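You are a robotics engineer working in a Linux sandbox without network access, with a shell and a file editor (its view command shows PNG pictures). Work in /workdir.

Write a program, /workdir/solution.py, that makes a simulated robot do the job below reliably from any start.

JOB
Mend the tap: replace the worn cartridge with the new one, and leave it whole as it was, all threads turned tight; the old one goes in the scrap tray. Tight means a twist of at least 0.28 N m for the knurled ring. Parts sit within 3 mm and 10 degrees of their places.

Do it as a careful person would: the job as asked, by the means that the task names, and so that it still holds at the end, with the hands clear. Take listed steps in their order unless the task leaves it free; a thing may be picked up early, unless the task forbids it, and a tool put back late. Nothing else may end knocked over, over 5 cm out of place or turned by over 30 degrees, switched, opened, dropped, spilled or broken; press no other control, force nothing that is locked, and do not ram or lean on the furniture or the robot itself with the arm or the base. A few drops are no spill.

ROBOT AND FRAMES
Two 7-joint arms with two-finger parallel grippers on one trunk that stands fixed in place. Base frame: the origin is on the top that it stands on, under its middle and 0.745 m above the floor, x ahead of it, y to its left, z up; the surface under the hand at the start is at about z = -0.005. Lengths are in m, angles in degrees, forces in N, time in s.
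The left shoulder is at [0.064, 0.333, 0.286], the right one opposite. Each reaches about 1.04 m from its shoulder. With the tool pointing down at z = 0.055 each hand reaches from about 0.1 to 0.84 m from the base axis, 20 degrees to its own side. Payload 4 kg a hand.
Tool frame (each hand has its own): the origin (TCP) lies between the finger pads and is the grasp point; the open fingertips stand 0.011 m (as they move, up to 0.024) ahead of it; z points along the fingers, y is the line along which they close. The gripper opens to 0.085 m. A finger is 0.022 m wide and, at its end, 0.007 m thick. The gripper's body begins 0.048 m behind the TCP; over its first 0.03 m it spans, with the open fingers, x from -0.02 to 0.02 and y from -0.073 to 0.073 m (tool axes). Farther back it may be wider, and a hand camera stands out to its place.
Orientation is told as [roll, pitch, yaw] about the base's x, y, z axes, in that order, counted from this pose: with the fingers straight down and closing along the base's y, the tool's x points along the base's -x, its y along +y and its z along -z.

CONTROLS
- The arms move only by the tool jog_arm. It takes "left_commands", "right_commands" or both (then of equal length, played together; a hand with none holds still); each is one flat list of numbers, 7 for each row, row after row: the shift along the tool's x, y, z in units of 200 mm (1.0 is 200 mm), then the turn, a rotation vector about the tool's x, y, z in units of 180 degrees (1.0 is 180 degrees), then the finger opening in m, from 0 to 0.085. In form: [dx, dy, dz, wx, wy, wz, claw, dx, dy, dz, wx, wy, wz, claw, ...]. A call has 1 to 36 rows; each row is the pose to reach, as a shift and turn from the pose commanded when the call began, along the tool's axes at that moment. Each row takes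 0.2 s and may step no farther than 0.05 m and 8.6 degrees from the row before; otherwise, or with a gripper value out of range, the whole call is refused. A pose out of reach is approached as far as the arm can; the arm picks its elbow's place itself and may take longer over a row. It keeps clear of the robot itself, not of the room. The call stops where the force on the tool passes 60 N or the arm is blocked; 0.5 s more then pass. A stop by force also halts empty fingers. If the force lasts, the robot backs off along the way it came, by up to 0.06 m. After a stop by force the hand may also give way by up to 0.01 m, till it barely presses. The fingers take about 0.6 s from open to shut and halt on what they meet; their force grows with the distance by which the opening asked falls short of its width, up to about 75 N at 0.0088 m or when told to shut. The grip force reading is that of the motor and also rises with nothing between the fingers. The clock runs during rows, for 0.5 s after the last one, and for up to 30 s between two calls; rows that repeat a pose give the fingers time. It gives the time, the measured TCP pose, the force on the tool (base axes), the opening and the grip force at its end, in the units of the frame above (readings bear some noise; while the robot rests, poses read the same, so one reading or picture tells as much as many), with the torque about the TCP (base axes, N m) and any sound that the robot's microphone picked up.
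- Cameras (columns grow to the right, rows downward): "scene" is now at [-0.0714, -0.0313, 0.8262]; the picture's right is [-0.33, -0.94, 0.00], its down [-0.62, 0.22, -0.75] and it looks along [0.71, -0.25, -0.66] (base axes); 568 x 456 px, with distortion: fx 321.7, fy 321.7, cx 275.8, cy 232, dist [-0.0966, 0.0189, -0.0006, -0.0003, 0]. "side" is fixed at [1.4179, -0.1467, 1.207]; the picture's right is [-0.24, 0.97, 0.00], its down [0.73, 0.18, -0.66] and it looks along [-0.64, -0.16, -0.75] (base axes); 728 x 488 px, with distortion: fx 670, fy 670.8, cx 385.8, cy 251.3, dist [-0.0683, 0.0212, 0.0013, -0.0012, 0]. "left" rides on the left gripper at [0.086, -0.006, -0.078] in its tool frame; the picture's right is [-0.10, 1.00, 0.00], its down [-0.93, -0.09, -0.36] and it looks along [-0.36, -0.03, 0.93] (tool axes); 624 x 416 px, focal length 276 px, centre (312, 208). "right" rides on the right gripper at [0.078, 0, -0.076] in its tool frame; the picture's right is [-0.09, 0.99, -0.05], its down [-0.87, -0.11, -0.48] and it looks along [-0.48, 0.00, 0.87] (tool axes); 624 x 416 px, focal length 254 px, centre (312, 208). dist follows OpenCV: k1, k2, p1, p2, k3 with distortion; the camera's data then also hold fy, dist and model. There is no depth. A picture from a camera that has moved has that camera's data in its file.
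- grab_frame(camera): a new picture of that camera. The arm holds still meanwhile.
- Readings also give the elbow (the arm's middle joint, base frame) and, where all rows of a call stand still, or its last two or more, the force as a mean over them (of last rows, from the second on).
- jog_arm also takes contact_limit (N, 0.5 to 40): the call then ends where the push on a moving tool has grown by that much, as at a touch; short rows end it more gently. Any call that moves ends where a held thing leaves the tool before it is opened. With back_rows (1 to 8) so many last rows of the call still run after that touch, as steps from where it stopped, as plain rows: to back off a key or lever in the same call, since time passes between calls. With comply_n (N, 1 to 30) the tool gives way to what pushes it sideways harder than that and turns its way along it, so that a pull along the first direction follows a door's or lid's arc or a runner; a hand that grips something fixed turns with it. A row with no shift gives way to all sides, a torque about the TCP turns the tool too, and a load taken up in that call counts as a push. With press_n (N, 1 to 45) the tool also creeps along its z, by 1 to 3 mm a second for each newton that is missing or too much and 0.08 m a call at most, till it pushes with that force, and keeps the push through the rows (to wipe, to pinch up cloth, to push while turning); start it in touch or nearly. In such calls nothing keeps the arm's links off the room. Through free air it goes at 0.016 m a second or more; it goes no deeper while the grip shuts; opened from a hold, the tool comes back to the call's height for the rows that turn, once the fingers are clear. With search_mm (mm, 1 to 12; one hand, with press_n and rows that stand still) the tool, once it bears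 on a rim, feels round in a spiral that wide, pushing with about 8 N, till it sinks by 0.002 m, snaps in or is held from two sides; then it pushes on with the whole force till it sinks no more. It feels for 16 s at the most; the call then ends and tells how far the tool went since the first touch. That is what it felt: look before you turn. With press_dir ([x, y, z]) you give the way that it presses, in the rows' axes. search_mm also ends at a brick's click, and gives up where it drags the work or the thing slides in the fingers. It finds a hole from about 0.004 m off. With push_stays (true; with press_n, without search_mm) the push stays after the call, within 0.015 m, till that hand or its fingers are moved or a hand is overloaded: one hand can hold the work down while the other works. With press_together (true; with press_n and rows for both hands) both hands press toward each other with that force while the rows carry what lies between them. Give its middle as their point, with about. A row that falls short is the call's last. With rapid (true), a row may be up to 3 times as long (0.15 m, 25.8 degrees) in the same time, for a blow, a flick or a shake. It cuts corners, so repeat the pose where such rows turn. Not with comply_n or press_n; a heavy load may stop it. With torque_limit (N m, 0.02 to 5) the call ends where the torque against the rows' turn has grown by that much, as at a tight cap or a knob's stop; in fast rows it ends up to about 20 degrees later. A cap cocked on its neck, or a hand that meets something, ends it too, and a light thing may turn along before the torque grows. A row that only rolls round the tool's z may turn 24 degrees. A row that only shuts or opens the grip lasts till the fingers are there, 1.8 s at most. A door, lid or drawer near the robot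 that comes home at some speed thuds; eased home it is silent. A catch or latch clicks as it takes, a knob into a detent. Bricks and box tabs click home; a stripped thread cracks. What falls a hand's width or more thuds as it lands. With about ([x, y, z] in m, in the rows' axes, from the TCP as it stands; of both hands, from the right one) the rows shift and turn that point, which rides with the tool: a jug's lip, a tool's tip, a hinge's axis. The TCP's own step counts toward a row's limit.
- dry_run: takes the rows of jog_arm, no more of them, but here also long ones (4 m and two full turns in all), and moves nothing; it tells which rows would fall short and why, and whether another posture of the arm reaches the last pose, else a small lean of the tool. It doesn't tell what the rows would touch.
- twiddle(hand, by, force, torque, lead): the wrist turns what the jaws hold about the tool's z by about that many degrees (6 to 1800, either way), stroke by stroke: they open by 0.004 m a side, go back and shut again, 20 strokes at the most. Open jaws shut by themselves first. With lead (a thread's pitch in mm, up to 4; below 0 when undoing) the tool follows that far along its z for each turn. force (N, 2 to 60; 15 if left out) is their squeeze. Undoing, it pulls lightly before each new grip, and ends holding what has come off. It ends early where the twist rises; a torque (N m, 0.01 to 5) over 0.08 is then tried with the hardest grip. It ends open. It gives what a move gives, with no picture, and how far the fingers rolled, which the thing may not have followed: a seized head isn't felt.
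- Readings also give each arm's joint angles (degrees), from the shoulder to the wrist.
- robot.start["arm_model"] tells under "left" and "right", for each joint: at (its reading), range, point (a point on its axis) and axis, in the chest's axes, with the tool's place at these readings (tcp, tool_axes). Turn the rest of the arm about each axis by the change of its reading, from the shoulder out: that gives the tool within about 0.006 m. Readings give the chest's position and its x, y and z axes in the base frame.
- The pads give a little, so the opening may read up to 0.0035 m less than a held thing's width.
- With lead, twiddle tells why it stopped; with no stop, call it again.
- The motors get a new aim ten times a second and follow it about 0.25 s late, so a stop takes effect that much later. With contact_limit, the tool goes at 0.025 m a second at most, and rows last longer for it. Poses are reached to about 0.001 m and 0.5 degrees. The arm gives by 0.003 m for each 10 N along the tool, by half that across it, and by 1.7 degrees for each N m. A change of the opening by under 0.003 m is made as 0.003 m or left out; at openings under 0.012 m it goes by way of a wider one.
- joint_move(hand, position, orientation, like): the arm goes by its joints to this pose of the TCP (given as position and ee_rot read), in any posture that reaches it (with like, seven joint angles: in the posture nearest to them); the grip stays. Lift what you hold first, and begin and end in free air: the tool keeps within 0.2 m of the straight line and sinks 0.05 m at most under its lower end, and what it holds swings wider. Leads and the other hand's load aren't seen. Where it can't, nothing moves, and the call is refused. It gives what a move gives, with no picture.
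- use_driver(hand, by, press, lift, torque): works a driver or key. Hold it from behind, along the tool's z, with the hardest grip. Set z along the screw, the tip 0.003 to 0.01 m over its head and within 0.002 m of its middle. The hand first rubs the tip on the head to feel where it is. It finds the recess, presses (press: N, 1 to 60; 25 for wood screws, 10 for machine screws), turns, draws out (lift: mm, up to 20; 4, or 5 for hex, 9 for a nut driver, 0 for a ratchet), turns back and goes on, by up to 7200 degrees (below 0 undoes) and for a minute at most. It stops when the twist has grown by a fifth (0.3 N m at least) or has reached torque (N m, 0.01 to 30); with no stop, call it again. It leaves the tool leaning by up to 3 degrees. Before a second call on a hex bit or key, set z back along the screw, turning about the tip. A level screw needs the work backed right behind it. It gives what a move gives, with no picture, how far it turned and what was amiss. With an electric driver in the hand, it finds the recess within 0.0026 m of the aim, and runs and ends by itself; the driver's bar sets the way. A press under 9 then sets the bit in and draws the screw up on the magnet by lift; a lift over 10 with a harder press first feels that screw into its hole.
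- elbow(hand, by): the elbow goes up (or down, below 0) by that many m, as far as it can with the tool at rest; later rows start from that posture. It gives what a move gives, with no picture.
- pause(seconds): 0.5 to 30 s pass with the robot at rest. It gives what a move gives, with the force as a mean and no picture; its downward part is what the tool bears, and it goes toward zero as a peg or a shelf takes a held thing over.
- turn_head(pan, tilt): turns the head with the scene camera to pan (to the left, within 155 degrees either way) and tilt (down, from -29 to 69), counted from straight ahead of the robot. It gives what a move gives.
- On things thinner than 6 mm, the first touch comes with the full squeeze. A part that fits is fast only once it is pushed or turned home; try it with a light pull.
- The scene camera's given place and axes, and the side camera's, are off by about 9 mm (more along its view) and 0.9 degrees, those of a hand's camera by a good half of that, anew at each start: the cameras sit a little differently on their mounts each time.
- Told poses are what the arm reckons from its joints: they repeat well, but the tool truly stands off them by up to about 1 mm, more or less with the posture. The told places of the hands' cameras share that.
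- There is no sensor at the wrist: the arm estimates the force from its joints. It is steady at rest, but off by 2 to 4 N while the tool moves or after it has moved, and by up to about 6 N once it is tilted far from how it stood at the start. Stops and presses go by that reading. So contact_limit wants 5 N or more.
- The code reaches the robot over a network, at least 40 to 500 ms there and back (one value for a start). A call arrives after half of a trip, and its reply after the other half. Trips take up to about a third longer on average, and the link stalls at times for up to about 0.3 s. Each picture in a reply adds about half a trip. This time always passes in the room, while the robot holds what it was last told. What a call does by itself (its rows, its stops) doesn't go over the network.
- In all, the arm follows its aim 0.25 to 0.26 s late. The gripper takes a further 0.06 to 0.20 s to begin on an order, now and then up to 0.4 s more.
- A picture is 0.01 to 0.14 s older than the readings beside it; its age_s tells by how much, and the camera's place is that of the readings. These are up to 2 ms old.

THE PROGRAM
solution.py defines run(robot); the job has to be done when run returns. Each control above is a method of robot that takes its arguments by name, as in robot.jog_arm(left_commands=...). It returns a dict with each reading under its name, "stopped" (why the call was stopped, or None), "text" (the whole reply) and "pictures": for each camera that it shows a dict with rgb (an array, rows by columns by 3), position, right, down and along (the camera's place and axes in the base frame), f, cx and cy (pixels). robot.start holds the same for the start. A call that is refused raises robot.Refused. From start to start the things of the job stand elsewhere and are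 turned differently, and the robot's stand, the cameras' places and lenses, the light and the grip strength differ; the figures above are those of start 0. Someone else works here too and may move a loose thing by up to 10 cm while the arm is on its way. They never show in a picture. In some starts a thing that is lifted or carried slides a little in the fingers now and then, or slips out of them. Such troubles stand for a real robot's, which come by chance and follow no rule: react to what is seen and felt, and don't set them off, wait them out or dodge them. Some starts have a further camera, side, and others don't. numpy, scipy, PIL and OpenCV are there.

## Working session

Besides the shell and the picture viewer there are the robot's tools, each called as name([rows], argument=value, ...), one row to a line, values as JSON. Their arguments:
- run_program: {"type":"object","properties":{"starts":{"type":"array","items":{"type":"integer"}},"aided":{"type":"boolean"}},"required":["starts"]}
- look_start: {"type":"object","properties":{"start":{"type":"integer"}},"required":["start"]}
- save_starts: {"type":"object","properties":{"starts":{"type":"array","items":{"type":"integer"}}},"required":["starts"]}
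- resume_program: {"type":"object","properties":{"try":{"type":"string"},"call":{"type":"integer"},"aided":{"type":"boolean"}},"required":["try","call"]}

Start 0 reads:
clock: 0.0
left_position: [0.3718, -0.0564, 0.4545]
left_ee_rot: [0.0, 0.0, 0.0]
left_contact_force: [0.0, -0.1, 0.1]
left_torque: [0.01, 0.01, 0.0]
left_gripper_width: 0.0851
left_finger_force: 0.1
left_joint angles: [54.6, 28.5, 8.8, 41.3, -4.5, 110.4, 131.5]
left_elbow: [0.181, 0.1689, 0.655]
right_position: [0.3108, -0.3385, 0.452]
right_ee_rot: [0.0, 0.0, 0.1]
right_contact_force: [0.1, -0.1, 0.1]
right_torque: [0.07, 0.04, 0.01]
right_gripper_width: 0.0851
right_finger_force: 0.1
right_joint angles: [-81.5, -16.4, -53.1, 85.9, -13.5, 103.8, -153.6]
right_elbow: [0.0339, -0.2089, 0.6881]
chest position: [-0.0002, 0.0, 0.2857]
chest axes: [[1.0, 0.0001, 0.0], [-0.0001, 1.0, 0.0], [0.0, 0.0, 1.0]]
head pan, tilt: [-19.5, 41.0]
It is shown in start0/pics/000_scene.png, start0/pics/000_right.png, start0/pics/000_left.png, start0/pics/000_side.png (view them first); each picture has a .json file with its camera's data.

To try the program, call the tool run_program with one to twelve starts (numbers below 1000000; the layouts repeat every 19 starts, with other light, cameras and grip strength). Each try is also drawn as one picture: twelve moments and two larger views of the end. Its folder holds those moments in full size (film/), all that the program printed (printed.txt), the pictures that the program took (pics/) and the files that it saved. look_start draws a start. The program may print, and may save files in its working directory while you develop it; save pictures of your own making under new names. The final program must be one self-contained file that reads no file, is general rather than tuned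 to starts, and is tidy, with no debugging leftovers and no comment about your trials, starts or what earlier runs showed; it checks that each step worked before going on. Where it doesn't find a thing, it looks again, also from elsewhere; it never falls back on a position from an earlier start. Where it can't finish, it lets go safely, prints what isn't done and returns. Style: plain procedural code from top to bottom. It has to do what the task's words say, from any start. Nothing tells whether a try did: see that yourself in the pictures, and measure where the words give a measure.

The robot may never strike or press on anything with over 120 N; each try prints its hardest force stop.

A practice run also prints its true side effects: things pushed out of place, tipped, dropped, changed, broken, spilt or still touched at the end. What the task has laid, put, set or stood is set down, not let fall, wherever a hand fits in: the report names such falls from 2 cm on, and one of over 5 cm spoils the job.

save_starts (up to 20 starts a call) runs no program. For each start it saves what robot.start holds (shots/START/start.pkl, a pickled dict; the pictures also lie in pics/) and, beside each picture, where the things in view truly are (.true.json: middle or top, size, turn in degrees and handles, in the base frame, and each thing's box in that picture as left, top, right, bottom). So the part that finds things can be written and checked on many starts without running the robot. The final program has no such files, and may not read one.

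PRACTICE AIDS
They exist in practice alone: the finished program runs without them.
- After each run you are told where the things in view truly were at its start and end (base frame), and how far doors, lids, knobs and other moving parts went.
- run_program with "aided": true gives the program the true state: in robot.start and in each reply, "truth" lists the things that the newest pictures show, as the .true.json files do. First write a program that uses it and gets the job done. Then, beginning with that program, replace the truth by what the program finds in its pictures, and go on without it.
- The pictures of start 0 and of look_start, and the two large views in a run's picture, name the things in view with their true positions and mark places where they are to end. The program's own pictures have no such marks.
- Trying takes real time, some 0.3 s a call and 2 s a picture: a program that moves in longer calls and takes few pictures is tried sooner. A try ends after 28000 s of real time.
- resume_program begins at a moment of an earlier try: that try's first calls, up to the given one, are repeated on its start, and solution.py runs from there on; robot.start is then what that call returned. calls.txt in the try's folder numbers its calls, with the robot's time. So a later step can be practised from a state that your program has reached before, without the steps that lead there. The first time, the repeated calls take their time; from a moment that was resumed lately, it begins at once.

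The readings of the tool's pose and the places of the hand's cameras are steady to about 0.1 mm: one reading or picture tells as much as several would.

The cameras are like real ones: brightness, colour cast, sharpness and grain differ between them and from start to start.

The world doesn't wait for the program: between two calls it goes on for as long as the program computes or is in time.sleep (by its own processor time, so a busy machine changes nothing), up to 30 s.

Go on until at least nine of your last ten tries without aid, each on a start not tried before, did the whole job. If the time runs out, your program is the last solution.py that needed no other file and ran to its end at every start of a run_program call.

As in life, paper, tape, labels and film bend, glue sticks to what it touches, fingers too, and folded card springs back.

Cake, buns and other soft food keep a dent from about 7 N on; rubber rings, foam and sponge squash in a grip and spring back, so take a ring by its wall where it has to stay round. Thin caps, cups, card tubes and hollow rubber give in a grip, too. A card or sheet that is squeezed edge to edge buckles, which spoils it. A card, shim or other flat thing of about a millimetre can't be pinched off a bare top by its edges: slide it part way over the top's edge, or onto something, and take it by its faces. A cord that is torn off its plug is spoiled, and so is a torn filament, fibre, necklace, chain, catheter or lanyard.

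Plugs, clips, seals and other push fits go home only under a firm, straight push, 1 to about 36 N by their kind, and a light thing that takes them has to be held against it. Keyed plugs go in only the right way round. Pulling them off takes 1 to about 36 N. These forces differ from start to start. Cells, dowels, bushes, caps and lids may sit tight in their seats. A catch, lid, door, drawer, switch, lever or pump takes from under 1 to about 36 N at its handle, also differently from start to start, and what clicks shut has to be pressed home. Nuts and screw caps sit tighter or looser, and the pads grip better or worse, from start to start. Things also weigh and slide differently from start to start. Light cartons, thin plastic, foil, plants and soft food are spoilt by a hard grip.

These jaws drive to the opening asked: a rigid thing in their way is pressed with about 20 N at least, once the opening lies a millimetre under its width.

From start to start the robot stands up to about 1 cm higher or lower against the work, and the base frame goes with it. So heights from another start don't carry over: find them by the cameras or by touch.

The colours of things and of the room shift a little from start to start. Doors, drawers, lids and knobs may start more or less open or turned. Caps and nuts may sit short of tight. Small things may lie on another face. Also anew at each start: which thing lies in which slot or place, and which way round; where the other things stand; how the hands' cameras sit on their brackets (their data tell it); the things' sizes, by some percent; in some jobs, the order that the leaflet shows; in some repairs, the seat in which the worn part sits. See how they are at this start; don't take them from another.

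```bash
cd /workdir && ls -laR . | head -50 && cat start0/pics/*.json; nproc; python3 -V
```

```text
.:
total 16
drwxr-xr-x  4 agent agent 4096 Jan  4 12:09 .
drwxr-xr-x 22 root  root  4096 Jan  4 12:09 ..
drwxr-xr-x  2 agent agent 4096 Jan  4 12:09 pics
drwxr-xr-x  3 agent agent 4096 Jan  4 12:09 start0

./pics:
total 8
drwxr-xr-x 2 agent agent 4096 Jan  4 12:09 .
drwxr-xr-x 4 agent agent 4096 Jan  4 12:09 ..

./start0:
total 12
drwxr-xr-x 3 agent agent 4096 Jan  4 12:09 .
drwxr-xr-x 4 agent agent 4096 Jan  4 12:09 ..
drwxr-xr-x 2 agent agent 4096 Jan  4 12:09 pics

./start0/pics:
total 1788
drwxr-xr-x 2 agent agent   4096 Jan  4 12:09 .
drwxr-xr-x 3 agent agent   4096 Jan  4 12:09 ..
-rw-r--r-- 1 agent agent    200 Jan  1  1970 000_left.json
-rw-r--r-- 1 agent agent 404043 Jan  1  1970 000_left.png
-rw-r--r-- 1 agent agent    198 Jan  1  1970 000_right.json
-rw-r--r-- 1 agent agent 448324 Jan  1  1970 000_right.png
-rw-r--r-- 1 agent agent    281 Jan  1  1970 000_scene.json
-rw-r--r-- 1 agent agent 418975 Jan  1  1970 000_scene.png
-rw-r--r-- 1 agent agent    275 Jan  1  1970 000_side.json
-rw-r--r-- 1 agent agent 528167 Jan  1  1970 000_side.png
{"position": [0.2865, -0.0613, 0.5337], "right": [0.0974, 0.9952, 0.0035], "down": [0.9284, -0.0922, 0.3601], "along": [0.3587, -0.0319, -0.9329], "f": 275.7, "cx": 312.0, "cy": 208.0, "age_s": 0.044}{"position": [0.2327, -0.3389, 0.5274], "right": [0.0878, 0.9947, 0.0532], "down": [0.8702, -0.1026, 0.4818], "along": [0.4847, 0.004, -0.8746], "f": 253.8, "cx": 312.0, "cy": 208.0, "age_s": 0.038}{"position": [-0.0714, -0.0313, 0.8262], "right": [-0.3334, -0.9428, 0.0], "down": [-0.6184, 0.2187, -0.7549], "along": [0.7117, -0.2517, -0.6559], "f": 321.7, "cx": 275.8, "cy": 232.0, "fy": 321.7, "dist": [-0.0966, 0.0189, -0.0006, -0.0003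, 0], "model": "radial", "age_s": 0.051}{"position": [1.4179, -0.1467, 1.207], "right": [-0.2385, 0.9711, 0.0], "down": [0.7329, 0.18, -0.6561], "along": [-0.6372, -0.1565, -0.7547], "f": 670.0, "cx": 385.8, "cy": 251.3, "fy": 670.8, "dist": [-0.0683, 0.0212, 0.0013, -0.0012, 0], "model": "radial", "age_s": 0.111}2
Python 3.13.15
```

View /workdir/start0/pics/000_scene.png

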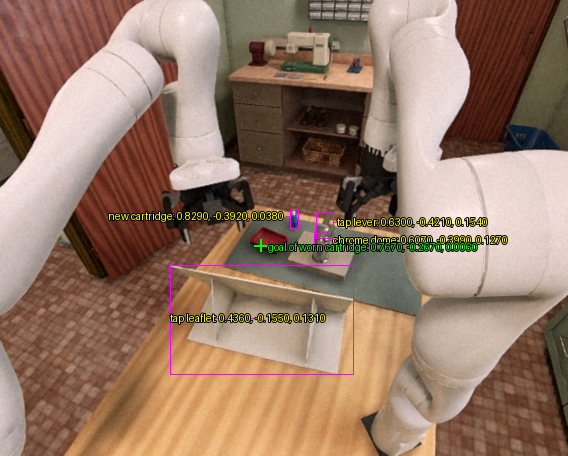

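View /workdir/start0/pics/000_right.png

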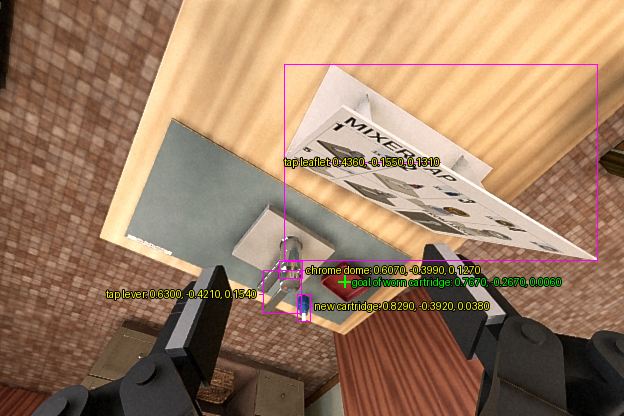

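View /workdir/start0/pics/000_left.png

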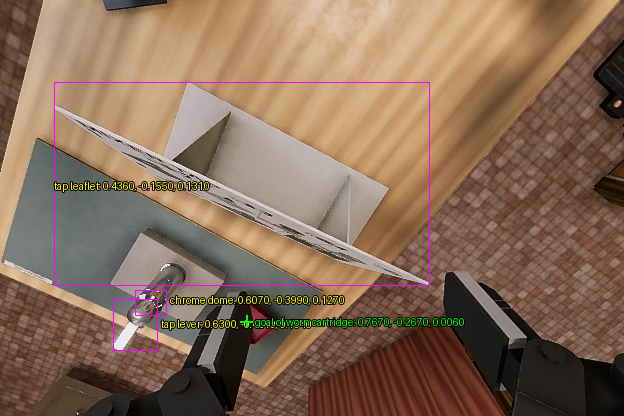

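View /workdir/start0/pics/000_side.png

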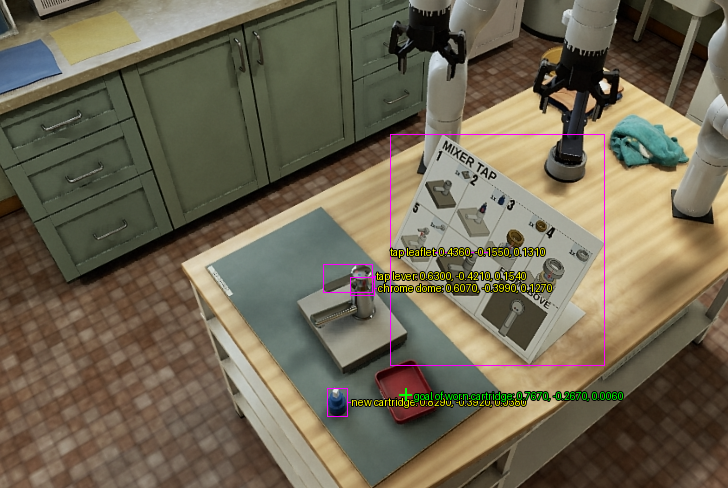

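save_starts(starts=[0,1,2,3,4,5,6,7,8,9,10,11,12,13,14,15,16,17,18])

```text
shots/0: start.pkl, pics/000_scene.true.json, pics/000_right.true.json, pics/000_left.true.json, pics/000_side.true.json
shots/1: start.pkl, pics/000_scene.true.json, pics/000_right.true.json, pics/000_left.true.json, pics/000_side.true.json
shots/2: start.pkl, pics/000_scene.true.json, pics/000_right.true.json, pics/000_left.true.json, pics/000_side.true.json
shots/3: start.pkl, pics/000_scene.true.json, pics/000_right.true.json, pics/000_left.true.json, pics/000_side.true.json
shots/4: start.pkl, pics/000_scene.true.json, pics/000_right.true.json, pics/000_left.true.json, pics/000_side.true.json
shots/5: start.pkl, pics/000_scene.true.json, pics/000_right.true.json, pics/000_left.true.json, pics/000_side.true.json
shots/6: start.pkl, pics/000_scene.true.json, pics/000_right.true.json, pics/000_left.true.json, pics/000_side.true.json
shots/7: start.pkl, pics/000_scene.true.json, pics/000_right.true.json, pics/000_left.true.json, pics/000_side.true.json
shots/8: start.pkl, pics/000_scene.true.json, pics/000_right.true.json, pics/000_left.true.json, pics/000_side.true.json
shots/9: start.pkl, pics/000_scene.true.json, pics/000_right.true.json, pics/000_left.true.json, pics/000_side.true.json
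shots/10: start.pkl, pics/000_scene.true.json, pics/000_right.true.json, pics/000_left.true.json, pics/000_side.true.json
shots/11: start.pkl, pics/000_scene.true.json, pics/000_right.true.json, pics/000_left.true.json, pics/000_side.true.json
shots/12: start.pkl, pics/000_scene.true.json, pics/000_right.true.json, pics/000_left.true.json, pics/000_side.true.json
shots/13: start.pkl, pics/000_scene.true.json, pics/000_right.true.json, pics/000_left.true.json, pics/000_side.true.json
shots/14: start.pkl, pics/000_scene.true.json, pics/000_right.true.json, pics/000_left.true.json, pics/000_side.true.json
shots/15: start.pkl, pics/000_scene.true.json, pics/000_right.true.json, pics/000_left.true.json, pics/000_side.true.json
shots/16: start.pkl, pics/000_scene.true.json, pics/000_right.true.json, pics/000_left.true.json, pics/000_side.true.json
shots/17: start.pkl, pics/000_scene.true.json, pics/000_right.true.json, pics/000_left.true.json, pics/000_side.true.json
shots/18: start.pkl, pics/000_scene.true.json, pics/000_right.true.json, pics/000_left.true.json, pics/000_side.true.json
```

```bash
cd /workdir && ls shots/0/pics; for f in shots/0/pics/*.true.json; do echo $f; cat $f; echo; done; python3 -c "
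import pickle
s=pickle.load(open('shots/0/start.pkl','rb'))
for k,v in s.items():
    if k!='pictures': print(k,':',v)
for k,v in s['pictures'].items(): print(k,{a:(b if a!='rgb' else b.shape) for a,b in v.items()})
"; pip list 2>/dev/null; free -g
```

```text
000_left.json
000_left.png
000_left.true.json
000_right.json
000_right.png
000_right.true.json
000_scene.json
000_scene.png
000_scene.true.json
000_side.json
000_side.png
000_side.true.json
shots/0/pics/000_left.true.json
{"time_s": 0.0, "things": [{"name": "new cartridge", "centre": [0.829, -0.392, 0.038], "size": [0.035, 0.037, 0.072], "yaw": -100.0, "tilt": 0, "foot_top_z": [0.002, 0.074]}, {"name": "chrome dome", "centre": [0.607, -0.399, 0.127], "size": [0.048, 0.048, 0.02], "yaw": 46.0, "tilt": 0, "foot_top_z": [0.117, 0.138], "box": [135, 290, 166, 315]}, {"name": "tap lever", "centre": [0.63, -0.421, 0.154], "size": [0.041, 0.106, 0.028], "yaw": 46.0, "tilt": 0, "foot_top_z": [0.14, 0.168], "box": [113, 299, 157, 350]}, {"name": "scrap tray", "top": [0.767, -0.267, 0.006], "size": [0.112, 0.085], "yaw": 38.0}, {"name": "tap leaflet", "centre": [0.436, -0.155, 0.131], "size": [0.43, 0.197, 0.272], "yaw": 56.0, "tilt": 0, "foot_top_z": [-0.005, 0.267], "box": [54, 82, 429, 285]}]}
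shots/0/pics/000_right.true.json
{"time_s": 0.0, "things": [{"name": "new cartridge", "centre": [0.829, -0.392, 0.038], "size": [0.035, 0.037, 0.072], "yaw": -100.0, "tilt": 0, "foot_top_z": [0.002, 0.074], "box": [297, 294, 310, 321]}, {"name": "chrome dome", "centre": [0.607, -0.399, 0.127], "size": [0.048, 0.048, 0.02], "yaw": 46.0, "tilt": 0, "foot_top_z": [0.117, 0.138], "box": [279, 261, 302, 278]}, {"name": "tap lever", "centre": [0.63, -0.421, 0.154], "size": [0.041, 0.106, 0.028], "yaw": 46.0, "tilt": 0, "foot_top_z": [0.14, 0.168], "box": [263, 270, 301, 313]}, {"name": "scrap tray", "top": [0.767, -0.267, 0.006], "size": [0.112, 0.085], "yaw": 38.0}, {"name": "tap leaflet", "centre": [0.436, -0.155, 0.131], "size": [0.43, 0.197, 0.272], "yaw": 56.0, "tilt": 0, "foot_top_z": [-0.005, 0.267], "box": [284, 64, 597, 260]}]}
shots/0/pics/000_scene.true.json
{"time_s": 0.0, "things": [{"name": "new cartridge", "centre": [0.829, -0.392, 0.038], "size": [0.035, 0.037, 0.072], "yaw": -100.0, "tilt": 0, "foot_top_z": [0.002, 0.074], "box": [290, 210, 298, 228]}, {"name": "chrome dome", "centre": [0.607, -0.399, 0.127], "size": [0.048, 0.048, 0.02], "yaw": 46.0, "tilt": 0, "foot_top_z": [0.117, 0.138], "box": [314, 233, 329, 244]}, {"name": "tap lever", "centre": [0.63, -0.421, 0.154], "size": [0.041, 0.106, 0.028], "yaw": 46.0, "tilt": 0, "foot_top_z": [0.14, 0.168], "box": [316, 212, 333, 238]}, {"name": "scrap tray", "top": [0.767, -0.267, 0.006], "size": [0.112, 0.085], "yaw": 38.0}, {"name": "tap leaflet", "centre": [0.436, -0.155, 0.131], "size": [0.43, 0.197, 0.272], "yaw": 56.0, "tilt": 0, "foot_top_z": [-0.005, 0.267], "box": [170, 265, 353, 374]}]}
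shots/0/pics/000_side.true.json
{"time_s": 0.0, "things": [{"name": "new cartridge", "centre": [0.829, -0.392, 0.038], "size": [0.035, 0.037, 0.072], "yaw": -100.0, "tilt": 0, "foot_top_z": [0.002, 0.074], "box": [327, 388, 347, 416]}, {"name": "chrome dome", "centre": [0.607, -0.399, 0.127], "size": [0.048, 0.048, 0.02], "yaw": 46.0, "tilt": 0, "foot_top_z": [0.117, 0.138], "box": [350, 277, 374, 295]}, {"name": "tap lever", "centre": [0.63, -0.421, 0.154], "size": [0.041, 0.106, 0.028], "yaw": 46.0, "tilt": 0, "foot_top_z": [0.14, 0.168], "box": [323, 264, 372, 292]}, {"name": "scrap tray", "top": [0.767, -0.267, 0.006], "size": [0.112, 0.085], "yaw": 38.0}, {"name": "tap leaflet", "centre": [0.436, -0.155, 0.131], "size": [0.43, 0.197, 0.272], "yaw": 56.0, "tilt": 0, "foot_top_z": [-0.005, 0.267], "box": [390, 134, 604, 365]}]}
stopped : None
text : clock: 0.0
left_position: [0.3718, -0.0564, 0.4545]
left_ee_rot: [0.0, 0.0, 0.0]
left_contact_force: [0.0, -0.1, 0.1]
left_torque: [0.01, 0.01, 0.0]
left_gripper_width: 0.0851
left_finger_force: 0.1
left_joint angles: [54.6, 28.5, 8.8, 41.3, -4.5, 110.4, 131.5]
left_elbow: [0.181, 0.1689, 0.655]
right_position: [0.3108, -0.3385, 0.452]
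right_ee_rot: [0.0, 0.0, 0.1]
right_contact_force: [0.1, -0.1, 0.1]
right_torque: [0.07, 0.04, 0.01]
right_gripper_width: 0.0851
right_finger_force: 0.1
right_joint angles: [-81.5, -16.4, -53.1, 85.9, -13.5, 103.8, -153.6]
right_elbow: [0.0339, -0.2089, 0.6881]
chest position: [-0.0002, 0.0, 0.2857]
chest axes: [[1.0, 0.0001, 0.0], [-0.0001, 1.0, 0.0], [0.0, 0.0, 1.0]]
head pan, tilt: [-19.5, 41.0]
clock : 0.0
left_position : [0.3718, -0.0564, 0.4545]
left_ee_rot : [0.0, 0.0, 0.0]
left_contact_force : [0.0, -0.1, 0.1]
left_torque : [0.01, 0.01, 0.0]
left_gripper_width : 0.0851
left_finger_force : 0.1
left_joint angles : [54.6, 28.5, 8.8, 41.3, -4.5, 110.4, 131.5]
left_elbow : [0.181, 0.1689, 0.655]
right_position : [0.3108, -0.3385, 0.452]
right_ee_rot : [0.0, 0.0, 0.1]
right_contact_force : [0.1, -0.1, 0.1]
right_torque : [0.07, 0.04, 0.01]
right_gripper_width : 0.0851
right_finger_force : 0.1
right_joint angles : [-81.5, -16.4, -53.1, 85.9, -13.5, 103.8, -153.6]
right_elbow : [0.0339, -0.2089, 0.6881]
chest position : [-0.0002, 0.0, 0.2857]
chest axes : [[1.0, 0.0001, 0.0], [-0.0001, 1.0, 0.0], [0.0, 0.0, 1.0]]
head pan, tilt : [-19.5, 41.0]
arm_model : {'left': {'at': [54.6, 28.53, 8.78, 41.34, -4.48, 110.36, 131.53], 'range': [[-175.0, 175.0], [-126.0, 126.0], [-175.0, 175.0], [2.0, 145.0], [-175.0, 175.0], [-117.0, 117.0], [-175.0, 175.0]], 'point': [[0.06, 0.33, -0.1283], [0.0644, 0.3331, 0.0], [0.1278, 0.2549, 0.1849], [0.1813, 0.1686, 0.3692], [0.3064, 0.0181, 0.4413], [0.3721, -0.0563, 0.4781], [0.3719, -0.0564, 0.3107]], 'axis': [[0.0, 0.0, -1.0], [0.8152, 0.5792, 0.0], [0.2766, -0.3893, 0.8786], [0.7279, 0.6817, 0.0729], [0.6221, -0.7014, 0.3479], [0.7482, 0.6634, -0.0003], [-0.0003, -0.0001, -1.0]], 'slides': [False, False, False, False, False, False, False],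 'tcp': [0.3719, -0.0565, 0.1686], 'tool_axes': [[-1.0, -0.0006, 0.0003], [-0.0006, 1.0, -0.0001], [-0.0003, -0.0001, -1.0]]}, 'right': {'at': [-81.51, -16.37, -53.07, 85.87, -13.45, 103.76, -153.62], 'range': [[-175.0, 175.0], [-126.0, 126.0], [-175.0, 175.0], [2.0, 145.0], [-175.0, 175.0], [-117.0, 117.0], [-175.0, 175.0]], 'point': [[0.06, -0.33, -0.1283], [0.0547, -0.3308, 0.0], [0.0396, -0.2731, 0.2019], [0.0339, -0.2091, 0.4023], [0.2184, -0.2935, 0.4505], [0.3107, -0.339, 0.4757], [0.3109, -0.3387, 0.3082]], 'axis': [[0.0, 0.0, 1.0], [0.989, 0.1476, 0.0], [0.0416, -0.2787, -0.9595], [0.481, 0.8473, -0.2253], [-0.8704, 0.4309, -0.238], [0.4435, 0.8963, 0.0008], [-0.0005, -0.0006, 1.0]], 'slides': [False, False, False, False, False, False, False], 'tcp': [0.311, -0.3386, 0.1662], 'tool_axes': [[-1.0, -0.0008, -0.0005], [-0.0008, 1.0, 0.0006], [0.0005, 0.0006, -1.0]]}}
scene {'position': array([-0.0714, -0.0313,  0.8262]), 'right': array([-0.3334, -0.9428,  0.    ]), 'down': array([-0.6184,  0.2187, -0.7549]), 'along': array([ 0.7117, -0.2517, -0.6559]), 'f': 321.7, 'cx': 275.8, 'cy': 232.0, 'fy': 321.7, 'dist': array([-0.0966,  0.0189, -0.0006, -0.0003,  0.    ]), 'model': 'radial', 'age_s': 0.051, 'rgb': (456, 568, 3)}
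right {'position': array([ 0.2327, -0.3389,  0.5274]), 'right': array([0.0878, 0.9947, 0.0532]), 'down': array([ 0.8702, -0.1026,  0.4818]), 'along': array([ 0.4847,  0.004 , -0.8746]), 'f': 253.8, 'cx': 312.0, 'cy': 208.0, 'age_s': 0.038, 'rgb': (416, 624, 3)}
left {'position': array([ 0.2865, -0.0613,  0.5337]), 'right': array([0.0974, 0.9952, 0.0035]), 'down': array([ 0.9284, -0.0922,  0.3601]), 'along': array([ 0.3587, -0.0319, -0.9329]), 'f': 275.7, 'cx': 312.0, 'cy': 208.0, 'age_s': 0.044, 'rgb': (416, 624, 3)}
side {'position': array([ 1.4179, -0.1467,  1.207 ]), 'right': array([-0.2385,  0.9711,  0.    ]), 'down': array([ 0.7329,  0.18  , -0.6561]), 'along': array([-0.6372, -0.1565, -0.7547]), 'f': 670.0, 'cx': 385.8, 'cy': 251.3, 'fy': 670.8, 'dist': array([-0.0683,  0.0212,  0.0013, -0.0012,  0.    ]), 'model': 'radial', 'age_s': 0.111, 'rgb': (488, 728, 3)}
               total        used        free      shared  buff/cache   available
Mem:               3           0           3           0           0           3
Swap:              0           0           0
```

```bash
cd /workdir && mkdir -p tmp && cat > mont.py <<'E'
import sys,cv2,numpy as np
def mont(ims,cols,out,labels=None,scale=1):
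    h=max(i.shape[0] for i in ims);w=max(i.shape[1] for i in ims)
    rows=(len(ims)+cols-1)//cols
    M=np.zeros((rows*h,cols*w,3),np.uint8)
    for k,i in enumerate(ims):
        i=i.copy()
        if labels: cv2.putText(i,str(labels[k]),(5,22),0,0.7,(0,255,255),2)
        M[k//cols*h:k//cols*h+i.shape[0],k%cols*w:k%cols*w+i.shape[1]]=i
    if scale!=1: M=cv2.resize(M,None,fx=scale,fy=scale,interpolation=cv2.INTER_AREA if scale<1 else cv2.INTER_CUBIC)
    cv2.imwrite(out,M)
if __name__=='__main__':
    out=sys.argv[1];cols=int(sys.argv[2]);sc=float(sys.argv[3])
    mont([cv2.imread(f) for f in sys.argv[4:]],cols,out,[f.replace('/pics','').replace('shots/','').replace('.png','')[-24:] for f in sys.argv[4:]],sc)
E
python3 mont.py tmp/side_a.png 3 0.9 shots/{1,2,3,4,5,6,7,8,9}/pics/000_side.png
python3 mont.py tmp/side_b.png 3 0.9 shots/{10,11,12,13,14,15,16,17,18}/pics/000_side.png
python3 mont.py tmp/scene_a.png 3 1 shots/{1,2,3,4,5,6,7,8,9}/pics/000_scene.png
python3 mont.py tmp/scene_b.png 3 1 shots/{10,11,12,13,14,15,16,17,18}/pics/000_scene.png

```

```text
(no output)
```

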